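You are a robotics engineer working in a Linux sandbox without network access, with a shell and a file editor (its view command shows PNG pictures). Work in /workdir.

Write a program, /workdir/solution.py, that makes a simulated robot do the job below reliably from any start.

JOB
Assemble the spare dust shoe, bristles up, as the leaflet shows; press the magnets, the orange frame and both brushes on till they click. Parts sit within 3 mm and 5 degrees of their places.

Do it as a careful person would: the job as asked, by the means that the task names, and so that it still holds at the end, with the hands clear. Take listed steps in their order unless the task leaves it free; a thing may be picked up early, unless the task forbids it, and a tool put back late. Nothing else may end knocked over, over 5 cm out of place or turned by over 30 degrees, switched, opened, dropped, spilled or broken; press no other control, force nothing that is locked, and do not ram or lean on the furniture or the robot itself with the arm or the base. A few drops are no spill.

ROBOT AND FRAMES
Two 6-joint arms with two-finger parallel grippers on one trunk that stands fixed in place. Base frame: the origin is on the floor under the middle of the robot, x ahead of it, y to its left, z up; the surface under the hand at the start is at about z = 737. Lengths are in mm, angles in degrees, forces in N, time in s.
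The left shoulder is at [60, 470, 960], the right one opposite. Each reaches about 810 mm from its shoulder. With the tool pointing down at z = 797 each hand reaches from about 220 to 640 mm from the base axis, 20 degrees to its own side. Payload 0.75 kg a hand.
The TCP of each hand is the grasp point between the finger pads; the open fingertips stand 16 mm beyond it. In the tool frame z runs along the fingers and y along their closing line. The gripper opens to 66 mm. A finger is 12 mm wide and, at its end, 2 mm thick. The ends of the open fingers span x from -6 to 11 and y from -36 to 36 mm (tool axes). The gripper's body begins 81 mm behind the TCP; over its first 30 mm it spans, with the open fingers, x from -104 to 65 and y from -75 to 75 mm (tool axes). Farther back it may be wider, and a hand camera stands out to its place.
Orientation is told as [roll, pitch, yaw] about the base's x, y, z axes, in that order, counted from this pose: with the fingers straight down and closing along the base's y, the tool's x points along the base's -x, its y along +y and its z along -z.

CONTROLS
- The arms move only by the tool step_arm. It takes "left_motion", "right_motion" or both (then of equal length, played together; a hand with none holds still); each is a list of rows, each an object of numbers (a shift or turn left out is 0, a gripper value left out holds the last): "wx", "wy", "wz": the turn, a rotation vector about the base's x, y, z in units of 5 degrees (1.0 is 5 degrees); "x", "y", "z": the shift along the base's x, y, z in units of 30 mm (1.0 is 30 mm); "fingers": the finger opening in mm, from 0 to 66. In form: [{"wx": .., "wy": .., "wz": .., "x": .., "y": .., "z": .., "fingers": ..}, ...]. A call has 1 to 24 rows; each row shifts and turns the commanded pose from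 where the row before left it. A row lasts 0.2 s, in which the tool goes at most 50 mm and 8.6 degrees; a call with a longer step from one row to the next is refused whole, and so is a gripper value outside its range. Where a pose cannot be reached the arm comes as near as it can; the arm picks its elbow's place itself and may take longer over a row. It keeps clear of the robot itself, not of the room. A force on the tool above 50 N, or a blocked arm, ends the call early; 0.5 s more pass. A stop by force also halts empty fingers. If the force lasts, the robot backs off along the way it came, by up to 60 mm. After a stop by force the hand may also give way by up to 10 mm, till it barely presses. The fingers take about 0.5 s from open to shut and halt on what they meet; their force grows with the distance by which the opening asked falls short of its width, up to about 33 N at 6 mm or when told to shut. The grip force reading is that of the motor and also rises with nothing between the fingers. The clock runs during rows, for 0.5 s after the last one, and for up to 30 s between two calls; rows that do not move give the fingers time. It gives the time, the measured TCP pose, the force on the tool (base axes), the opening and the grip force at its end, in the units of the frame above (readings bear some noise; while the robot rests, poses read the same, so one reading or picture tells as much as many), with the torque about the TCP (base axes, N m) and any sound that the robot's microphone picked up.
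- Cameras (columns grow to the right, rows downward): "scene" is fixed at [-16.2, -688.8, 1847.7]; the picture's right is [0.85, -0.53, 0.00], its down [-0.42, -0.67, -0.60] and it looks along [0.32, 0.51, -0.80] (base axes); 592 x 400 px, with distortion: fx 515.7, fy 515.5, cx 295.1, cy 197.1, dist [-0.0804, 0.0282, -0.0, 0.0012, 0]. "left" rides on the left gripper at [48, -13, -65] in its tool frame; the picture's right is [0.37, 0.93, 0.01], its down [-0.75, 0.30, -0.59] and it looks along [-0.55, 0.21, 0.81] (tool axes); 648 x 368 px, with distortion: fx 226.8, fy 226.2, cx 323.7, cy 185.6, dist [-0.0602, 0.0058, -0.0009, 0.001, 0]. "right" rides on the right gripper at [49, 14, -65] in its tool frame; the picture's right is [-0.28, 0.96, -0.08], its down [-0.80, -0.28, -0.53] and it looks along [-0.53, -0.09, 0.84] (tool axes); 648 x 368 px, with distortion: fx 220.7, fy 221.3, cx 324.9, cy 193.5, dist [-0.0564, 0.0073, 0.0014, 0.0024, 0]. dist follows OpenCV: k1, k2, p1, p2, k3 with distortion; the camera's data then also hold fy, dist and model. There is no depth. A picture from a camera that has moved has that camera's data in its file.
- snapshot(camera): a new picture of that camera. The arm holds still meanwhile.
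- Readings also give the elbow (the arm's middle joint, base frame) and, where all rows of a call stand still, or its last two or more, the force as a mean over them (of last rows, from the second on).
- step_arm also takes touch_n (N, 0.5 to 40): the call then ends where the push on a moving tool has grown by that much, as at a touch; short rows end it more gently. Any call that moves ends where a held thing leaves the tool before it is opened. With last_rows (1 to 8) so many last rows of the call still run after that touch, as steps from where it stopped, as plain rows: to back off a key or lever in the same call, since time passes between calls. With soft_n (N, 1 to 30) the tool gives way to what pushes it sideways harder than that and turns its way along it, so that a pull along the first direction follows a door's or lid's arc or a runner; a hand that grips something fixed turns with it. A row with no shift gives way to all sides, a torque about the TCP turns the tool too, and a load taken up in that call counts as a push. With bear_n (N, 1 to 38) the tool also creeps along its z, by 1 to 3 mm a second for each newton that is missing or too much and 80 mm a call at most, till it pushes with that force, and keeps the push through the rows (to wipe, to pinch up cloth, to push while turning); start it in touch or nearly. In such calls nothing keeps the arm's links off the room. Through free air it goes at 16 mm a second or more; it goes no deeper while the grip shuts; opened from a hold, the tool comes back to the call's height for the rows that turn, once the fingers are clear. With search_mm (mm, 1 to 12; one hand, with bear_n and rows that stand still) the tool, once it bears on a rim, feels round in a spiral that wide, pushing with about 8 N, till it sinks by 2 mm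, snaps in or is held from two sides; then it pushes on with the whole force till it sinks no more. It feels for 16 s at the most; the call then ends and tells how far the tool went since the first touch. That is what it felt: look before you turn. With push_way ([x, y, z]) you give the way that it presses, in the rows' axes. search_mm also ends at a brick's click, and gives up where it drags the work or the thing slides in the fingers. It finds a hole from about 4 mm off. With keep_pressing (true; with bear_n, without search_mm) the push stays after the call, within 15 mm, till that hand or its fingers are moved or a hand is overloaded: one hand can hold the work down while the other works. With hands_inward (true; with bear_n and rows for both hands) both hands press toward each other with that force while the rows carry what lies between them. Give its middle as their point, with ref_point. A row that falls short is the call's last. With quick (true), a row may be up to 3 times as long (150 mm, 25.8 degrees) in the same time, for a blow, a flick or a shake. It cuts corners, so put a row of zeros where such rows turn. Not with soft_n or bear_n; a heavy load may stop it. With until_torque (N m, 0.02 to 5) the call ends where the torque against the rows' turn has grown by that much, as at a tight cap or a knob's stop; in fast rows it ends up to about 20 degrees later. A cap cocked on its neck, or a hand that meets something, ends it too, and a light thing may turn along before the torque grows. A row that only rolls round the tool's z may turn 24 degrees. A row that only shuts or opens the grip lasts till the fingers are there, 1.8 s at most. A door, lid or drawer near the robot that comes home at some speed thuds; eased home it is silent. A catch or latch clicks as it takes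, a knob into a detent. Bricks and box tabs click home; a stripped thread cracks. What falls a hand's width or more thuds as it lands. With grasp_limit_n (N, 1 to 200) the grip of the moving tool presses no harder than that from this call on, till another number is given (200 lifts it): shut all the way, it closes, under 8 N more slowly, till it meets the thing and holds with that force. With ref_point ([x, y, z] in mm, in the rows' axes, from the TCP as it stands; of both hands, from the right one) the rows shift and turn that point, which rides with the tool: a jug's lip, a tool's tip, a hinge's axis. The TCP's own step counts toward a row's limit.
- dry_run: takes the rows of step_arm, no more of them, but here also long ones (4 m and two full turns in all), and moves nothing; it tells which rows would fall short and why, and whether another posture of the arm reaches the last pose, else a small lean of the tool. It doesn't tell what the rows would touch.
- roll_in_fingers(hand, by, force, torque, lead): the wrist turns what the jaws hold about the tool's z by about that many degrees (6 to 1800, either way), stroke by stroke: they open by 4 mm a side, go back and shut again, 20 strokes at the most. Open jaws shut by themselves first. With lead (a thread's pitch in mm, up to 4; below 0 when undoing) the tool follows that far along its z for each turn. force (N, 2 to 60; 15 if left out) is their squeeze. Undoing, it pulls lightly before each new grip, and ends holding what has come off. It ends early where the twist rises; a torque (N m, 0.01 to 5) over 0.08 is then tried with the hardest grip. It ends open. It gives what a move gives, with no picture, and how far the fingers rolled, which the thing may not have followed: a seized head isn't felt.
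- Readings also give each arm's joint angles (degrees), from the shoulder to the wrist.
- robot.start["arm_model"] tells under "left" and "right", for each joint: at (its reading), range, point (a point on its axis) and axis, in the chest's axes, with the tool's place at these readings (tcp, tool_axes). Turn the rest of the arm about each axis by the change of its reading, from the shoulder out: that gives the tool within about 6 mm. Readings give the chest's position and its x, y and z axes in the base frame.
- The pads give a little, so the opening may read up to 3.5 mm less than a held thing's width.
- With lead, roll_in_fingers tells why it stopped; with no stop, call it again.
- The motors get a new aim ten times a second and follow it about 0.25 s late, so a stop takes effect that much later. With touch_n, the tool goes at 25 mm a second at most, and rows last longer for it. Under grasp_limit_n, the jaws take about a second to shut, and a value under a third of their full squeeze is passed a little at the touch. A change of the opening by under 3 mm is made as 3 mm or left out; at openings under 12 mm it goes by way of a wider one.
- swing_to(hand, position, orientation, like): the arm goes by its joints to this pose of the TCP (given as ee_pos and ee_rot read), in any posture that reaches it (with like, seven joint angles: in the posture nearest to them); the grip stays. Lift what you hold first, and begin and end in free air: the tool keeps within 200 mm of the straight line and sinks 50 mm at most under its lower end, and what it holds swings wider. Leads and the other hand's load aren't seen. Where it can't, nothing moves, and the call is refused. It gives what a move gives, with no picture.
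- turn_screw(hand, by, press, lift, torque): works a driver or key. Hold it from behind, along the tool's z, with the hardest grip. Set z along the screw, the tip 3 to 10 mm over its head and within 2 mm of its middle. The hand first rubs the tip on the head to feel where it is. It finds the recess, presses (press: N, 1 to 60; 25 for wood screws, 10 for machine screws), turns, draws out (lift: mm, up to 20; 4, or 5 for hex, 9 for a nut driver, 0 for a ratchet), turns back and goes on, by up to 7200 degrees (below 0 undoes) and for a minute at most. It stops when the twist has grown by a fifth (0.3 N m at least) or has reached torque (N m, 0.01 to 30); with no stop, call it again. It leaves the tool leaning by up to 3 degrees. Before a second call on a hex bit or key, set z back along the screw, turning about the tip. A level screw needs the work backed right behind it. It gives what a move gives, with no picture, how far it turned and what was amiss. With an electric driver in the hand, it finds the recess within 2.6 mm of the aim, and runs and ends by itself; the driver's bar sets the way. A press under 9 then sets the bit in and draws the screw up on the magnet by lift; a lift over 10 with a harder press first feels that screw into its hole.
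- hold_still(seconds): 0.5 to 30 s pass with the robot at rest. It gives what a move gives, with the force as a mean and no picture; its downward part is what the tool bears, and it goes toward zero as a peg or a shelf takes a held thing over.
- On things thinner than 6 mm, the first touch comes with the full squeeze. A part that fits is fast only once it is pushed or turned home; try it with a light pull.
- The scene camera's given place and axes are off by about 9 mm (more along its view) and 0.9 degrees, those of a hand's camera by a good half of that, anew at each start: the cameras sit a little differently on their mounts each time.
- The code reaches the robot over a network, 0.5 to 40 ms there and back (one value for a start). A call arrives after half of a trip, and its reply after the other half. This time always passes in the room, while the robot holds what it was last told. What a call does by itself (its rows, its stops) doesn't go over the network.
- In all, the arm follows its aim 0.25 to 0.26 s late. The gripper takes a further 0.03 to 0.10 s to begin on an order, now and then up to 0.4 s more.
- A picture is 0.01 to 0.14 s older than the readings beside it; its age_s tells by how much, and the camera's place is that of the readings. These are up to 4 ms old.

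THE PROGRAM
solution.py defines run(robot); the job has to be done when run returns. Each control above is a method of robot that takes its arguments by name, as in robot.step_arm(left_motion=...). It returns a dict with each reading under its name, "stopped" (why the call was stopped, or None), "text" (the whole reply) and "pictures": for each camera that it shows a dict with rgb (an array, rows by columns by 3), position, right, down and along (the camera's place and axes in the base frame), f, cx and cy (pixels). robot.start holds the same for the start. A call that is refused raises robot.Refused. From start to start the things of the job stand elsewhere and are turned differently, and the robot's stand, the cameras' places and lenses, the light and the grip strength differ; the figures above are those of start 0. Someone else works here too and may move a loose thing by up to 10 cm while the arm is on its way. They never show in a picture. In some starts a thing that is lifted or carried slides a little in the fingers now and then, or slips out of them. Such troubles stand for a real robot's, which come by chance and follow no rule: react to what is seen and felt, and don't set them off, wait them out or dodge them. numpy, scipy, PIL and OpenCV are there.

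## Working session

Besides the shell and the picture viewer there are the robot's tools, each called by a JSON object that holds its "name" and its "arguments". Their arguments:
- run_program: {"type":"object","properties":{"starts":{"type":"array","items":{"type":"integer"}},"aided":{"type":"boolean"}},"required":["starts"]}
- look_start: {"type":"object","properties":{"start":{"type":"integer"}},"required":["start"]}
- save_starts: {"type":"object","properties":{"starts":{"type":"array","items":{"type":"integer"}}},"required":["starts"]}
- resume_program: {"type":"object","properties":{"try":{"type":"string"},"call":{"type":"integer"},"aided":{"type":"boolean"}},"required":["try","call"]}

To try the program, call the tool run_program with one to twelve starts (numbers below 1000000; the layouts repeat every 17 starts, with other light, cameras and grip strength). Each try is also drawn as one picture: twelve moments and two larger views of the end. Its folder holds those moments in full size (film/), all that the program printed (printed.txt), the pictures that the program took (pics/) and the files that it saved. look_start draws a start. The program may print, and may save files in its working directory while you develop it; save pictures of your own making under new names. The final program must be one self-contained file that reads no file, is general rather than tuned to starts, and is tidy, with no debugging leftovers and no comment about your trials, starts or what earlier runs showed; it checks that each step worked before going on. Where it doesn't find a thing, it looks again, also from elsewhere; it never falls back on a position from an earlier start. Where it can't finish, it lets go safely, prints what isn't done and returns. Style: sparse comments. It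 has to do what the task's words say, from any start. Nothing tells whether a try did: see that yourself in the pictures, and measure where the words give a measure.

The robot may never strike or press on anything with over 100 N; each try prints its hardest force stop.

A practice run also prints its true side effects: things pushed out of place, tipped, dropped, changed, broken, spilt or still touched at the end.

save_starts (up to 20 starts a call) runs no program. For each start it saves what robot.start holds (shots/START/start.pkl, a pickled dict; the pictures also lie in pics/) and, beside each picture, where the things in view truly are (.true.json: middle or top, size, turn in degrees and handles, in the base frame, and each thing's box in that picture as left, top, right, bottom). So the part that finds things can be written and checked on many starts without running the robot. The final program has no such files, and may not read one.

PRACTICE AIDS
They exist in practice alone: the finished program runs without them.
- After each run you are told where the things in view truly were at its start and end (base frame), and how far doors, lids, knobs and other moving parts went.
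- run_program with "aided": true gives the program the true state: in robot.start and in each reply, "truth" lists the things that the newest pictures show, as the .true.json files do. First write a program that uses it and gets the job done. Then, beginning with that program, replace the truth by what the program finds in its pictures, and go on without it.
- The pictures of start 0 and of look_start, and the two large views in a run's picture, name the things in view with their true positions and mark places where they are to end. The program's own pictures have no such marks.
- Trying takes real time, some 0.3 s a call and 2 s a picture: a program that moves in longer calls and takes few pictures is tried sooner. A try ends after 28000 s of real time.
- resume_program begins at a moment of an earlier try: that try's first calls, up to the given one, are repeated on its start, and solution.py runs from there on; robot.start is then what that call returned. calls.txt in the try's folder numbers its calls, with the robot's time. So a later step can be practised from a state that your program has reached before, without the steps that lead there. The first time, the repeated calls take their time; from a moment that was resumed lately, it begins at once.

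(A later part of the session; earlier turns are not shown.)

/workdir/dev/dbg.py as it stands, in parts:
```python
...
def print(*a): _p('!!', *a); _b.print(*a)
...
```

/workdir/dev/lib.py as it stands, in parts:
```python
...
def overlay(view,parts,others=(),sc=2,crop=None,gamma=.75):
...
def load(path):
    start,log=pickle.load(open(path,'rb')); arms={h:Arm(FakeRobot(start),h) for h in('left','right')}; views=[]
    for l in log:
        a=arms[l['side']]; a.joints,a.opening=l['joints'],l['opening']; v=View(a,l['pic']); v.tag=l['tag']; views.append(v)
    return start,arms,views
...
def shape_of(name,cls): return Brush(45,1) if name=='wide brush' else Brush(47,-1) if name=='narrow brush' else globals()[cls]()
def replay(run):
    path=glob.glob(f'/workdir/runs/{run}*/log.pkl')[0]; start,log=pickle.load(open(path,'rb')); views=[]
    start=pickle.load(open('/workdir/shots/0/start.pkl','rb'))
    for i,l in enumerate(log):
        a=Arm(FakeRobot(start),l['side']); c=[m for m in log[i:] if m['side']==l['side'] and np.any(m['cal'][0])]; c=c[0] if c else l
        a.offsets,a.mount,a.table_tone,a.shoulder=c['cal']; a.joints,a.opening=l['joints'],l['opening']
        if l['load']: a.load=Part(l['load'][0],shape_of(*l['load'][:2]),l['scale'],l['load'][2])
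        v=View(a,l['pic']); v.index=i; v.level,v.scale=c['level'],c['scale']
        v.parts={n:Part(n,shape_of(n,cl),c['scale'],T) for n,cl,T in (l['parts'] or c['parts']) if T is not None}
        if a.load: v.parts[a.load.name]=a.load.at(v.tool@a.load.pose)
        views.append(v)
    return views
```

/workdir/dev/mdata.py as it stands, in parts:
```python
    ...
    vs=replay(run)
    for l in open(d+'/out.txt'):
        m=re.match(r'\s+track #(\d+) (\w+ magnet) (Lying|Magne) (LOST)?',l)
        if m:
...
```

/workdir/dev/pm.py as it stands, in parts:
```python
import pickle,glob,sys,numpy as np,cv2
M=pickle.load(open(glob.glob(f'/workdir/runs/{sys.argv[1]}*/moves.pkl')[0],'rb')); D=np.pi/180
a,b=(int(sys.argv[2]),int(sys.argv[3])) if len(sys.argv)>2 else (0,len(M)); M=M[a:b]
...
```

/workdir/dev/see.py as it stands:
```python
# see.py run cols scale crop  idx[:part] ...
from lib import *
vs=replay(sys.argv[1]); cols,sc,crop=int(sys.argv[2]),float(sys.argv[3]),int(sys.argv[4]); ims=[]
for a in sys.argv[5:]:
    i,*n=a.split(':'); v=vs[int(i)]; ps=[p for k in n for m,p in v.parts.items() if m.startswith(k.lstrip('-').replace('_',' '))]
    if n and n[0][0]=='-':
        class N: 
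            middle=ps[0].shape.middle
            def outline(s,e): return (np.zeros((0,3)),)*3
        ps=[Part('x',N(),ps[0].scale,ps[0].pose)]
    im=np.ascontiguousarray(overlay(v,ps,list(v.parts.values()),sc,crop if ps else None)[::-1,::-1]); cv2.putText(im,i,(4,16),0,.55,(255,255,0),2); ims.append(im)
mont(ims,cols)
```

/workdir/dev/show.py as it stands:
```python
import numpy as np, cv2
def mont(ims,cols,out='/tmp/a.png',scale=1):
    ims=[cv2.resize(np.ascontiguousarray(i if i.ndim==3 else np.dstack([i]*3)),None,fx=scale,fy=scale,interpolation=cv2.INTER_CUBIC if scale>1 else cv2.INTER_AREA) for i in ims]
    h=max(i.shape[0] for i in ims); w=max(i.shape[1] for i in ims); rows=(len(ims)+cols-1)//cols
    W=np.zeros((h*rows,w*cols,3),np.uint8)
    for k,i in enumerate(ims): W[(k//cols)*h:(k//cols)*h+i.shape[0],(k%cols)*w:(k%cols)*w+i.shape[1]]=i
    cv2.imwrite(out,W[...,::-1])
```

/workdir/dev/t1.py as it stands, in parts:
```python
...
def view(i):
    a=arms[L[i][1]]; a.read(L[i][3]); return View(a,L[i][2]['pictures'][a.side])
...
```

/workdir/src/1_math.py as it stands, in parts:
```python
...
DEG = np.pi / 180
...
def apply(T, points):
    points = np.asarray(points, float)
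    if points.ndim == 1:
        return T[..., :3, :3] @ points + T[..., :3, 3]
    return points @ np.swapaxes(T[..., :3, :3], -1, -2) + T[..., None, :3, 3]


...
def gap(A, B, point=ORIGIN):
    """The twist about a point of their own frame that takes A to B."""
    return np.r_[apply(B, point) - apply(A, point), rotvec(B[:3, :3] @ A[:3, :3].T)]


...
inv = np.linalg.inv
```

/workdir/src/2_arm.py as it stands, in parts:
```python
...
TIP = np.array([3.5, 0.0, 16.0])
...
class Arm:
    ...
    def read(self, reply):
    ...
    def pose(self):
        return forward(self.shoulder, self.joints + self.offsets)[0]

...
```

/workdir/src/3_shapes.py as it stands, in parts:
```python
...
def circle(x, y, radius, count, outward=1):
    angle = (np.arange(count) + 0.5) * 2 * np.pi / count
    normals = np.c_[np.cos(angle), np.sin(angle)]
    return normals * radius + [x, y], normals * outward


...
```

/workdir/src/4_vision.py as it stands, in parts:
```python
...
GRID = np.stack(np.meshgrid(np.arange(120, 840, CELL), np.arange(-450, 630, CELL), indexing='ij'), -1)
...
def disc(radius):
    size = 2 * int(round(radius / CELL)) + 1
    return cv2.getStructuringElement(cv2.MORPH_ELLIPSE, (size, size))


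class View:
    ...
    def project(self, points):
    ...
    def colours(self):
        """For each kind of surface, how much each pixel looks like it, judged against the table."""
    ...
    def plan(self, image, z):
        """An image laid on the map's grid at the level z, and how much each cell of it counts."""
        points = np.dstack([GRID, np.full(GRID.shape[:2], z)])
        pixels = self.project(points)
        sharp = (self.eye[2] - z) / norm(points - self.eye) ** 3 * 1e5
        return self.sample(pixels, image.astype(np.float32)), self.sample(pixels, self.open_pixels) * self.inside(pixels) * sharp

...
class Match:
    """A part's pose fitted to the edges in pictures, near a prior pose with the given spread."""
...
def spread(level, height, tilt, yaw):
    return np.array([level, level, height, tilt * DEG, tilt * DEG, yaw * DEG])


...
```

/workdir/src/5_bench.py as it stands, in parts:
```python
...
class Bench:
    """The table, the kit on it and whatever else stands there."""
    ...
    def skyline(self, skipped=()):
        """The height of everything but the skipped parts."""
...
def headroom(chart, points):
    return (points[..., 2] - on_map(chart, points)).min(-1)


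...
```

View /tmp/a.png

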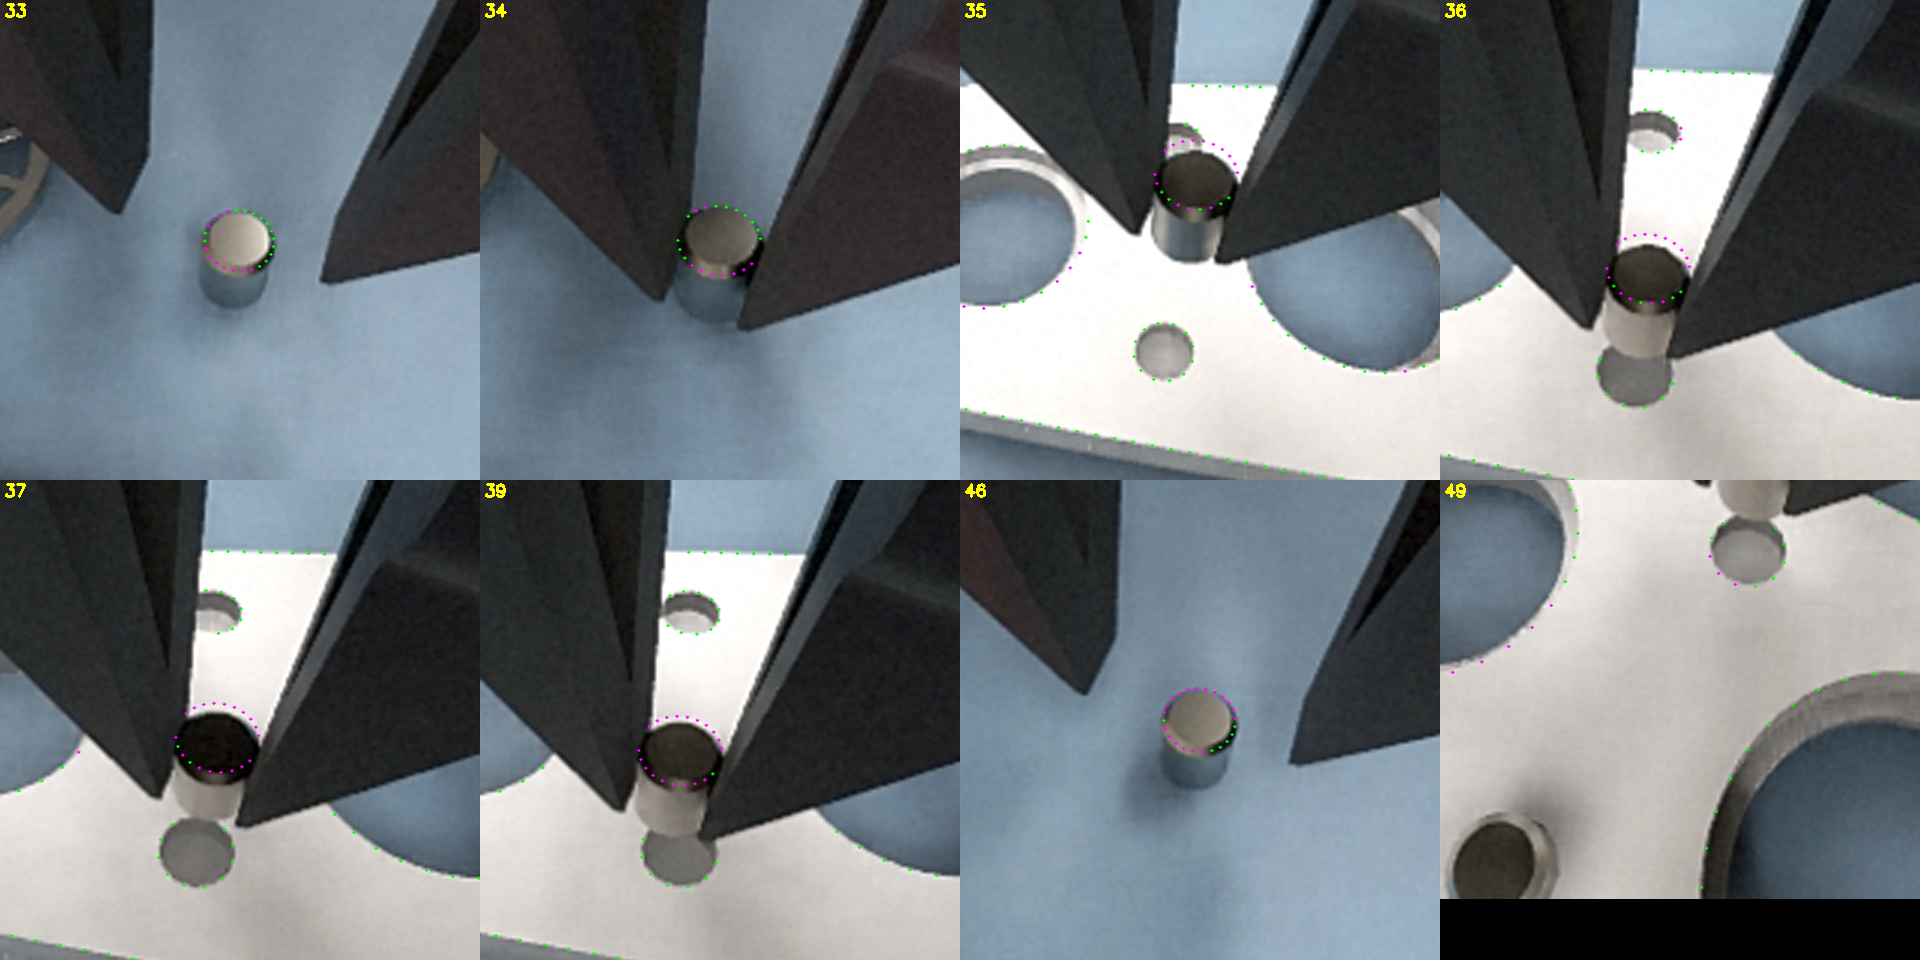

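```bash
cd /workdir/dev && cat > resid.py <<'P'
from lib import *
import re,os
U=np.array([1,1,1,DEG,DEG,DEG]); R={}
for d in sorted(glob.glob('/workdir/runs/%s_start*'%sys.argv[1])):
    run=os.path.basename(d); vs=replay(run); mv=pickle.load(open(d+'/moves.pkl','rb')); txt=open(d+'/out.txt').read()
    for blk in re.split(r'\n(?=\S)',txt):
        if not blk.startswith('INSERT') or 'bear' not in blk: continue
        name=re.match(r'INSERT (.*) call',blk)[1]; i=int(re.findall(r'track #(\d+)',blk)[-1]); v=vs[i]
        ms=[m for m in mv if m['view']==i+1]; j=[k for k,m in enumerate(ms) if m['k'].get('rest')==2][0]; T=ms[j+1]['T']
        b=Bench(v.level,v.scale); part=[p for p in b.parts if p.name==name][0]
        anchor='frame' if 'brush' in name else 'body'; A=v.parts[anchor]; seat=inv(b.frame.seat if 'brush' in name else np.eye(4))@part.seat
        others=[p for n,p in v.parts.items() if n not in(anchor,name)]; key=np.array([46*v.scale*(part.shape.symmetry==1),0,0]); row=[]
        for sp in (spread(1.5,.02,.01,1.5),spread(1.5,1,.01,1.5),spread(1.5,1,.5,1.5)):
            m=Match([v],A,sp,others,radii=(4,2.5,1.5))
            e=T[:3,:3].T@gap(m.pose@seat,T@v.arm.load.pose,key)[:3]; row.append(e)
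        R.setdefault(name.split()[-1],[]).append(row)
        if len(sys.argv)>2 and sys.argv[2] in name: print(run,name[:6],v.arm.side[0],'pecks',blk.count('peck'),*row,(gap(A.pose,m.pose,A.middle)/U)[2:5],'%.2f'%m.share)
for k,r in R.items(): r=np.array(r); print(k,len(r),'mean',*r.mean(0),'sd',*r.std(0))
P
python3 resid.py '02[01]' magnet
```

```text
020_start10 first  l pecks 1 [0.18 1.12 0.53] [0.17 1.07 0.71] [0.13 1.09 0.69] [ 0.18 -0.11  0.09] 1.00
020_start10 second l pecks 1 [ 1.32  1.45 -0.07] [1.27 1.38 0.12] [1.27 1.39 0.11] [ 0.2   0.01 -0.03] 0.98
020_start12 first  l pecks 1 [-0.98 -0.37 -0.98] [-0.51 -0.52 -0.07] [-0.51 -0.51  0.09] [ 1.    0.05 -0.15] 1.00
020_start12 second l pecks 3 [ 0.85 -0.33 -0.54] [0.46 0.26 0.44] [0.49 0.22 0.26] [ 0.89  0.15 -0.09] 0.99
020_start2 first  l pecks 1 [-0.32 -0.29 -0.53] [-0.7   0.48  0.7 ] [-0.69  0.48  0.66] [ 1.22  0.03 -0.03] 1.00
020_start2 second l pecks 1 [-0.21  0.86 -0.15] [0.12 0.1  1.04] [0.11 0.1  1.16] [ 1.27  0.08 -0.08] 1.00
021_start0 first  l pecks 1 [ 0.23 -0.26  0.82] [ 0.65 -0.24 -0.01] [ 0.6  -0.25  0.03] [-0.8  -0.1   0.22] 1.00
021_start0 second l pecks 1 [0.63 0.04 0.37] [ 0.82 -0.18 -0.08] [ 0.83 -0.19 -0.18] [-0.5  -0.03  0.16] 1.00
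021_start1 first  l pecks 2 [ 54.23 -44.58  -2.74] [ 54.16 -44.53  -2.45] [ 54.23 -44.55  -2.38] [ 0.4   0.28 -0.07] 0.99
021_start1 second l pecks 6 [ 72.3  -28.85  -5.5 ] [ 72.3  -28.85  -5.5 ] [ 72.3  -28.85  -5.5 ] [0. 0. 0.] 0.00
021_start11 first  l pecks 4 [ 1.42  0.91 -0.09] [1.42 0.76 0.22] [1.42 0.79 0.29] [0.37 0.11 0.  ] 0.99
021_start11 second l pecks 1 [-0.13  0.44 -0.3 ] [-0.24  0.61  0.01] [-0.23  0.66 -0.03] [0.31 0.12 0.13] 0.97
021_start3 first  l pecks 2 [ 0.85 -0.82 -0.67] [ 0.87 -0.66 -0.36] [ 1.   -0.58 -0.4 ] [ 0.27 -0.04  0.22] 0.96
021_start3 second l pecks 2 [ 0.13 -0.72  0.16] [ 0.13 -0.72  0.17] [ 0.1  -0.62  0.29] [ 0.04 -0.01  0.32] 0.99
021_start5 first  l pecks 16 [ 2.37  0.64 -2.11] [ 2.22  0.67 -1.71] [ 2.19  0.74 -1.61] [ 0.39 -0.16  0.22] 1.00
021_start5 second l pecks 7 [ 2.06  0.31 -2.11] [ 1.89  0.56 -1.66] [ 1.96  0.6  -1.84] [ 0.46 -0.32  0.24] 0.97
magnet 16 mean [ 8.43 -4.4  -0.87] [ 8.44 -4.36 -0.53] [ 8.45 -4.34 -0.52] sd [20.99 12.54  1.54] [20.97 12.54  1.58] [20.98 12.55  1.59]
collar 8 mean [ 6.27 -5.42 -1.3 ] [ 6.3  -5.39 -1.01] [ 6.31 -5.37 -1.02] sd [15.8  16.55  3.31] [15.79 16.57  3.37] [15.78 16.57  3.36]
grille 8 mean [ 6.69 -6.6  -0.62] [ 6.65 -6.57 -0.19] [ 6.65 -6.57 -0.17] sd [19.19 17.66  1.19] [19.2  17.67  1.19] [19.2  17.67  1.21]
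frame 8 mean [  3.77 -12.23   0.26] [  3.61 -12.26   0.85] [  3.61 -12.28   0.82] sd [10.64 32.56  4.58] [10.71 32.51  4.63] [10.72 32.51  4.67]
brush 17 mean [-1.66 -1.38  0.12] [-1.68 -1.37  0.2 ] [-1.67 -1.35  0.13] sd [ 8.03 19.32  5.64] [ 8.02 19.33  5.64] [ 8.02 19.32  5.66]
```

```bash
cd /workdir/dev && sed -i "s#path=glob.glob(f'/workdir/runs/{run}\*/log.pkl')\[0\]#path=f'/workdir/runs/{run}/log.pkl'#" lib.py && cat >> lib.py <<'P'
def bench_of(run,v):
    l=_logs.setdefault(run,None) or pickle.load(open(f'/workdir/runs/{run}/log.pkl','rb'))[1]; _logs.clear(); _logs[run]=l; l=l[v.index]
    b=Bench(v.level,v.scale); b.bare,b.fixed=l['maps']
    for p,(n,cl,T) in zip(b.parts,l['parts']): p.shape,p.pose=shape_of(n,cl),T
    b.shoe=[p for p in b.parts if p.name in l['shoe']]
    return b
_logs={}
P
cat > x.py <<'P'
from lib import *
ims=[]
for run,i in (('021_start0',97),('021_start11',103),('021_start5',80)):
    v=replay(run)[i]; self=b=bench_of(run,v); view=v
    thing, weight = view.plan(view.colours['thing'], self.level)
    new = (thing > 0.8) & (weight > 0.5) & (cv2.erode(self.bare, disc(12)) > 0)
    cells = np.c_[GRID[new], np.full(new.sum(), self.level + 1)]
    rays = cells[:, None] + (view.eye - cells)[:, None] * np.linspace(0, 1, 50)[:, None]
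    new[new] = headroom(cv2.dilate(self.skyline(), disc(12)), rays) > 0
    new = cv2.morphologyEx(new.astype(np.uint8), cv2.MORPH_OPEN, disc(6))>0
    im=overlay(v,[],sc=1)
    for u in v.project(np.c_[GRID[new],np.full(new.sum(),b.level)]): cv2.circle(im,tuple(u.astype(int)),1,(255,0,0),-1)
    ims.append(im[::-1,::-1]); m=np.dstack([np.clip(b.skyline()-b.level,0,255)**.6*9,b.bare*90,new*255]).astype(np.uint8)[::-1,::-1]; ims.append(cv2.resize(m,(552,368),interpolation=0)); ims[-1]=np.pad(ims[-1],((0,0),(0,96),(0,0)))
mont(ims,2)
P
rm -f /tmp/a.png; python3 x.py; python3 resid.py '02[01]' brush;  sed -n '/PICK second magnet right/,/CHECKPOINT collar/p' ../runs/021_start3/out.txt | cut -c1-120
```

```text
020_start10 wide b l pecks 1 [-0.27  0.86 -0.92] [-0.35  1.26 -0.49] [-0.35  1.25 -0.49] [0.43 0.   0.03] 0.87
020_start10 narrow l pecks 3 [-0.13 -1.04 -0.87] [ 0.19 -0.72 -1.38] [ 0.18 -0.71 -1.35] [-0.48 -0.06 -0.01] 0.82
020_start12 wide b l pecks 2 [-1.15 -0.54  1.94] [-1.01 -0.89  2.44] [-0.97 -0.87  2.37] [ 0.41 -0.29  0.06] 0.88
020_start12 narrow l pecks 6 [ 0.28 -0.16 -2.45] [ 0.14 -0.35 -2.1 ] [ 0.14 -0.34 -2.3 ] [ 0.14 -0.24  0.12] 0.64
020_start2 wide b l pecks 1 [ 0.73  1.15 -0.88] [ 0.66  1.02 -0.73] [ 0.86  1.24 -1.29] [-0.42  0.54 -0.06] 0.92
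020_start2 narrow l pecks 1 [ 0.27  0.14 -1.73] [-0.02 -0.21 -1.36] [-0.03 -0.2  -1.46] [ 0.28 -0.17 -0.03] 0.86
021_start0 wide b l pecks 1 [-0.43 -0.62 -2.94] [-0.39 -0.44 -3.21] [-0.37 -0.3  -3.18] [-0.22 -0.29  0.02] 0.97
021_start0 narrow l pecks 1 [-0.1  -0.23 -0.49] [-0.16 -0.43 -0.27] [-0.15 -0.49 -0.39] [ 0.11 -0.18 -0.04] 0.67
021_start1 wide b l pecks 3 [-0.61  0.79 -3.4 ] [-0.7   0.72 -3.25] [-0.72  0.78 -3.25] [ 0.11 -0.03 -0.04] 0.93
021_start1 narrow l pecks 1 [-0.27 -0.02 -1.58] [-0.28  0.19 -1.45] [-0.32  0.23 -1.43] [ 0.14  0.08 -0.13] 0.86
021_start11 wide b l pecks 1 [ 0.23 -0.09 -0.01] [ 0.23 -0.08  0.  ] [ 0.24 -0.14 -0.03] [-0.03  0.08 -0.05] 0.95
021_start11 narrow l pecks 1 [-0.2  -0.26 -1.39] [-0.2  -0.17 -1.46] [-0.17 -0.21 -1.72] [-0.31 -0.13 -0.45] 0.82
021_start3 wide b l pecks 1 [-0.36 -0.59  0.3 ] [-0.21 -0.33 -0.12] [-0.18 -0.32 -0.  ] [-0.3   0.23  0.06] 0.96
021_start3 narrow l pecks 1 [ 1.85 -1.86 -2.56] [ 1.85 -1.73 -2.34] [ 1.84 -1.72 -2.35] [0.2  0.01 0.06] 1.00
021_start3 narrow l pecks 1 [ 3.95  0.83 -0.54] [ 3.83  0.96 -0.44] [ 3.84  1.03 -0.43] [ 0.12 -0.05 -0.06] 0.76
021_start5 wide b l pecks 1 [ 1.31  0.57 -1.29] [ 1.28  0.55 -1.23] [ 1.25  0.59 -1.32] [-0.03 -0.15 -0.03] 0.87
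021_start5 narrow l pecks 1 [-0.78 -0.87 -0.75] [-0.96 -1.07 -0.5 ] [-0.98 -1.09 -0.47] [ 0.27 -0.05  0.09] 0.94
magnet 16 mean [ 0.64 -0.   -0.3 ] [0.64 0.04 0.08] [0.65 0.06 0.08] sd [0.88 0.88 0.83] [0.8  0.83 0.78] [0.81 0.83 0.8 ]
collar 8 mean [ 0.25  0.83 -0.06] [0.29 0.88 0.27] [0.3  0.9  0.26] sd [0.82 1.19 0.71] [0.8  1.22 0.39] [0.81 1.21 0.31]
grille 8 mean [-0.55  0.08 -0.33] [-0.59  0.11  0.15] [-0.59  0.11  0.17] sd [1.   0.67 1.02] [1.02 0.7  0.89] [1.02 0.7  0.9 ]
frame 8 mean [-0.31  0.19 -1.39] [-0.46  0.18 -0.75] [-0.46  0.17 -0.82] sd [0.85 0.61 1.35] [0.73 0.57 1.68] [0.72 0.58 1.68]
brush 17 mean [ 0.25 -0.12 -1.15] [ 0.23 -0.1  -1.05] [ 0.24 -0.07 -1.12] sd [1.17 0.77 1.25] [1.14 0.78 1.3 ] [1.15 0.81 1.3 ]
PICK second magnet right at [ 620. -100.] grip [-1. -0.  5.] lean 39 call 212
   track #49 second magnet Lying [  0.72   0.89 -11.1 ] share 0.75 n 18
   track #50 second magnet Lying [ 0.55  0.74 -5.61] share 0.58 n 14
   settle x4 [ 0.06 -0.65 -1.2  -0.26  0.19 -0.01]
   width 11.7 closed 10.3 lifted 10.3
PUT second magnet [369. -15.] 164
!! Trying again: the right hand met something.
CHECKPOINT recover 234 
CONFIRM #59 narrow brush [405. -42.] True Brush  0.87  0.88  0.88
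PUT second magnet [ 621. -159.] 165
PICK second magnet right at [ 621. -159.] grip [-1. -1.  9.] lean 24 call 268
   track #62 second magnet Magne [ 2.16 -2.16 -0.  ] share 0.79 n 19
   track #63 second magnet Magne [ 0.37  0.1  -0.  ] share 0.92 n 22
   settle x3 [ 0.59  0.2  -0.66  0.02 -0.08  0.27]
   width 11.7 closed 10.2 lifted 10.1
PUT second magnet [363. -36.] -103
PICK second magnet left at [363. -36.] grip [1. 0. 8.] lean 12 call 293
   track #67 second magnet Magne LOST
   width 11.7 closed 10.3 lifted 65.8
!! Trying again: the second magnet is not where it was.
CHECKPOINT recover 297 
CONFIRM #74 second magnet [363. -36.] True Magnet  0.83  0.88 - -
PICK second magnet left at [366. -36.] grip [ 0. -1.  8.] lean 12 call 321
   track #75 second magnet Magne [-0.1  0.6 -0. ] share 0.96 n 23
   track #76 second magnet Magne [ 0.13  0.53 -0.  ] share 0.67 n 16
   settle x4 [-1.23 -1.16 -0.67  0.25 -0.   -0.06]
   width 11.7 closed 10.4 lifted 10.4
INSERT second magnet call 337
   track #78 body  [1.14 0.22 0.71] share 0.99 n 136
   track #79 body  [ 0.09  0.43 -0.11] share 0.99 n 108
   settle x4 [ 0.82  0.48  0.44 -0.16 -0.23  0.07]
   peck [ 1.02  1.66 -1.36  0.37 -0.14 -0.16] F 15
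   peck [-0.29 -0.82 -5.68  0.15  0.32 -0.41] F 4
   bear 8 [ 0.41 -0.59 -8.93  0.5  -0.07 -0.02] F 13 open 10.4
PRESS second magnet 0.0 call 356
   track #80 body  [ 0.46  0.26 -0.26] share 0.99 n 153
   track #81 body  [-0.06 -0.2   0.04] share 0.97 n 117
   settle x4 [ 1.62  0.37 -0.36  0.09 -0.25 -0.29]
   TEXT t=656 heard: snap
   HEIGHT 0.3
CHECKPOINT collar 369 
```

View /tmp/a.png

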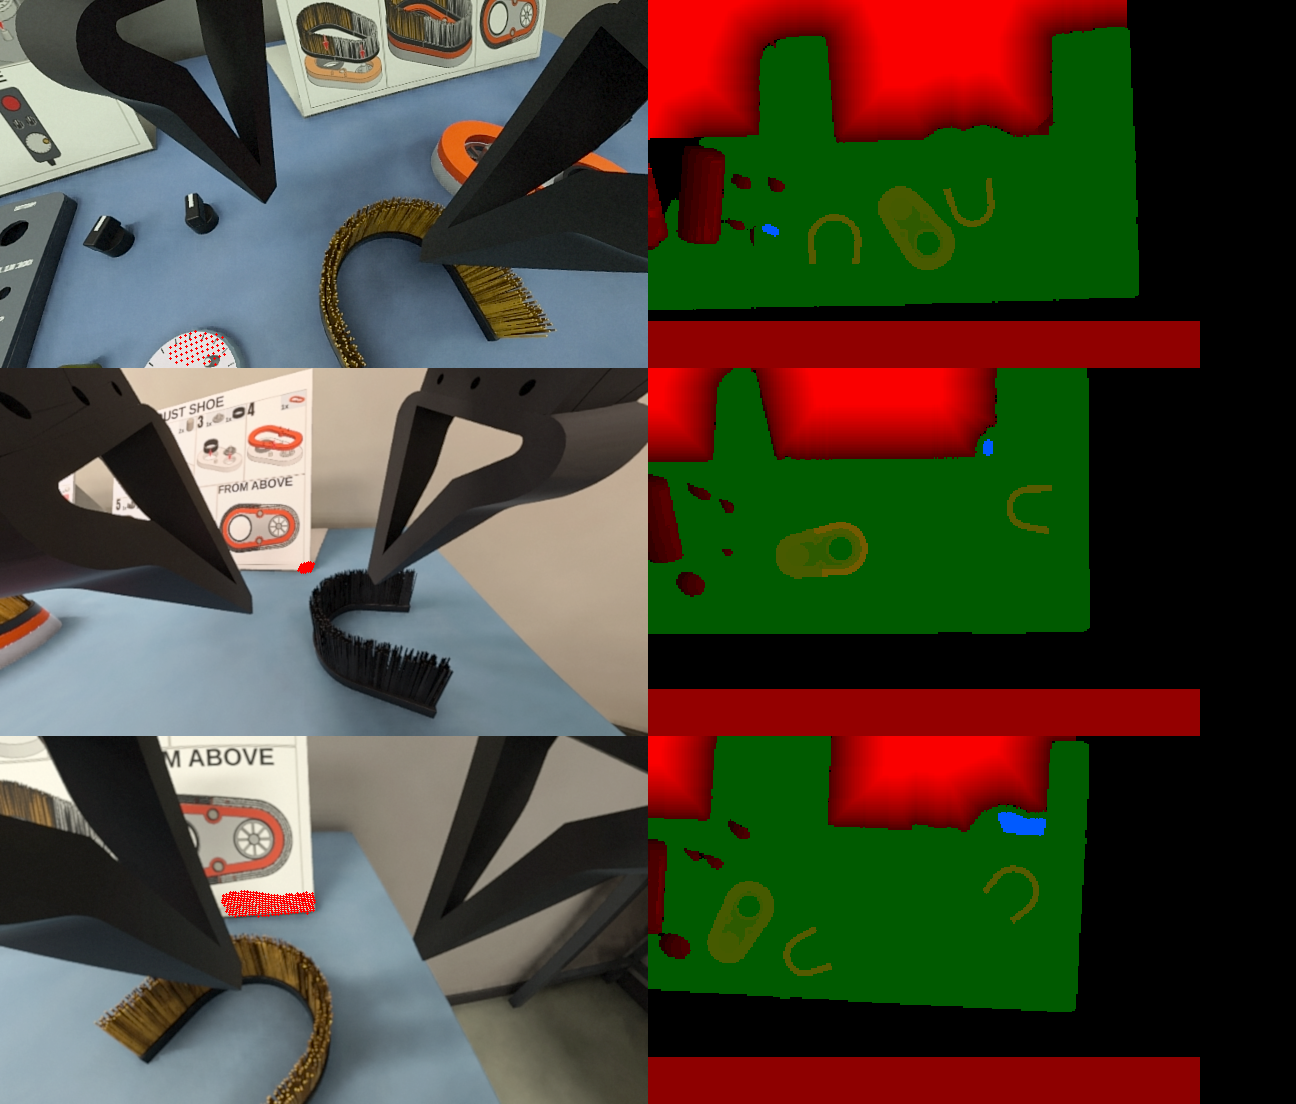

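```bash
cd /workdir/dev && python3 - <<'P'
from lib import *
mv=pickle.load(open('../runs/021_start3/moves.pkl','rb'))
for m in mv:
    if 225<=m['call']<=236: print(m['call'],m['view'],apply(m['T'],TIP),'q',m['q']/DEG,'aim-q',(m['aim']-m['q'])/DEG,'F',m['force'],m['opening'])
P
sed -n '/CHECKPOINT narrow/,$p' ../runs/021_start3/out.txt | cut -c1-110 | grep -v "bear [123][0-9]"; rm -f /tmp/a.png; python3 see.py 021_start3 3 1 0 52:narrow 53:narrow 116:narrow 117:narrow 118:narrow:frame 119:narrow:frame 120:frame:narrow 122:frame:narrow 124:frame:narrow
```

```text
225 51 [621.13 -99.84 741.83] q [ 33.06  56.43  67.12  11.01  16.71 162.22] aim-q [-0.38 -1.48  0.26  1.14 -0.81 -0.74] F [-10.1  -5.    4.6] 28.0
226 51 [622.05 -99.27 742.69] q [ 33.05  56.43  67.13  11.31  16.32 162.21] aim-q [-0.37 -1.48  0.25  0.85 -0.42 -0.73] F [-7.4 -3.8  3.1] 10.3
229 52 [ 621.46 -100.4   814.96] q [ 32.94  48.2   67.87   8.03  24.18 165.72] aim-q [-0.26 -3.17  0.05  0.16 -0.38  0.25] F [ 5.1  3.  -5.8] 10.3
231 52 [369.18 -16.02 820.6 ] q [ 71.15  45.21  72.41 -45.62  65.3  105.41] aim-q [ 0.24 -1.06  0.19 -0.26  0.29  0.02] F [-0.5 -1.3  2.4] 10.3
234 53 [375.96  -6.5  789.97] q [ 71.52  50.08  70.7  -49.68  62.72 109.72] aim-q [-0.04  0.53  0.45  1.27 -0.73  0.46] F [-4.1 -9.1 18.7] 10.2
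235 53 [376.53  -5.42 838.01] q [ 71.43  45.5   69.29 -47.38  66.89 104.32] aim-q [ 0.05 -3.09  0.34 -0.38 -0.13  0.47] F [-0.5  0.5 -5.3] 10.2
236 53 [ 247.36 -122.26  963.78] q [62.64  8.03 94.89 -1.39 74.97 45.31] aim-q [-0.22 -1.82 -0.21  0.14  0.83  0.09] F [2.7 9.  0.3] 10.2
CHECKPOINT narrow brush 565 
PICK narrow brush left at [415. -32.] grip [105.  32.   2.] lean 12 call 565
   track #115 narrow brush  [-0.55  1.01 -0.25] share 0.94 n 96
   track #116 narrow brush  [-0.1  -0.14 -0.2 ] share 0.84 n 87
   settle x3 [ 0.8   0.35  0.79 -0.17 -0.12  0.05]
   held #117 UNSEEN
   width 9.7 closed 9.5 lifted 9.5
INSERT narrow brush call 580
   held #118 [-0.18  0.14 -0.58 -2.8   0.43  1.85]
   track #118 frame  LOST
   track #118 body  LOST
   track #118 wide brush  LOST
   held #119 [0.21 0.14 0.02 0.86 0.76 0.32]
   track #119 frame  LOST
   track #119 body  LOST
   track #119 wide brush  LOST
   settle x4 [-0.44  0.18  0.13  0.16  0.1  -0.01]
   peck [-1.16 -0.28 -1.45 -0.07 -0.05  0.11] F 5
   bear 8 [-0.9  -1.13 -8.21 -0.47 -0.93  0.04] F 11 open 9.5
PRESS narrow brush 82 call 598
   track #120 frame  [0.49 0.37 0.25] share 1.00 n 70
   track #121 frame  [0.29 0.19 0.06] share 0.95 n 80
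   settle x1 [-0.78  0.58 -0.45  0.09 -0.15 -0.  ]
   bear 8 [  0.45  -0.33 -16.35  -0.24  -0.31  -0.06] F 14 open 51.7
   bear 40 [  0.49   0.11 -17.53   0.08  -0.59  -0.17] F 39 open 50.4
   HEIGHT -12.5
PRESS narrow brush 62 call 619
   track #122 frame  [ 0.23 -0.09  0.01] share 1.00 n 51
   track #123 frame  [-0.21  0.13 -0.18] share 0.93 n 57
   settle x4 [ 0.37  0.21  0.42  0.16  0.17 -0.07]
   bear 8 [  2.36   0.62 -14.55  -0.18  -0.43   0.06] F 13 open 55.7
   bear 40 [  2.29   0.77 -16.2   -0.16  -0.38   0.07] F 44 open 54.1
   HEIGHT -11.2
PRESS narrow brush 92 call 642
   track #124 frame  [ 0.3  -0.69  0.92] share 0.91 n 75
   track #125 frame  [ 0.12  0.07 -0.23] share 0.95 n 82
   settle x3 [-0.78 -0.51  0.27  0.06 -0.02 -0.22]
   bear 8 [  1.84  -0.49 -19.56  -0.04  -0.08   0.01] F 12 open 47.2
   bear 40 [  1.94   0.4  -20.69  -0.     0.13  -0.04] F 42 open 46.0
   HEIGHT -15.7
!! Trying again: the narrow brush is not home.
CHECKPOINT recover 666 
PICK narrow brush left at [418. 390.] grip [123.   0.   1.] lean 0 call 687
   track #132 narrow brush  [-1.05 -2.61  1.39] share 0.73 n 76
   track #133 narrow brush  [-0.04  0.01  0.05] share 1.00 n 72
   settle x1 [-0.32 -0.8  -0.4   0.1   0.43  0.08]
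   held #134 [ 0.42  0.62 -0.24 -0.38  0.64  0.54]
   width 9.7 closed 9.8 lifted 9.4
INSERT narrow brush call 700
   held #135 [-2.02 -0.08 -0.16 -0.26  0.78 -2.2 ]
   track #135 frame  [-2.64 -1.29  1.16] share 0.75 n 38
   held #136 [ 2.33  0.28  1.26 -0.2   0.89  3.8 ]
   track #136 frame  [ 0.38 -0.85 -0.1 ] share 0.74 n 31
   settle x1 [-0.13 -0.7   0.35  0.05  0.12 -0.23]
   peck [ 1.72  1.3  -3.82  0.05 -0.21 -0.06] F 4
   bear 8 [  1.1    1.47 -10.31   0.17  -0.03  -0.21] F 9 open 9.4
PRESS narrow brush 82 call 713
   track #137 frame  [-0.78  0.45 -0.77] share 0.99 n 68
   track #138 frame  [-0.06 -0.05  0.  ] share 0.93 n 78
   settle x1 [0.31 0.19 0.79 0.13 0.01 0.16]
   TEXT t=1195 heard: snap
   bear 8 [  0.47   0.71 -18.65   0.11   0.22  -0.09] F 12 open 51.6
   HEIGHT -13.6
!! The dust shoe is assembled.
cpu 73
```

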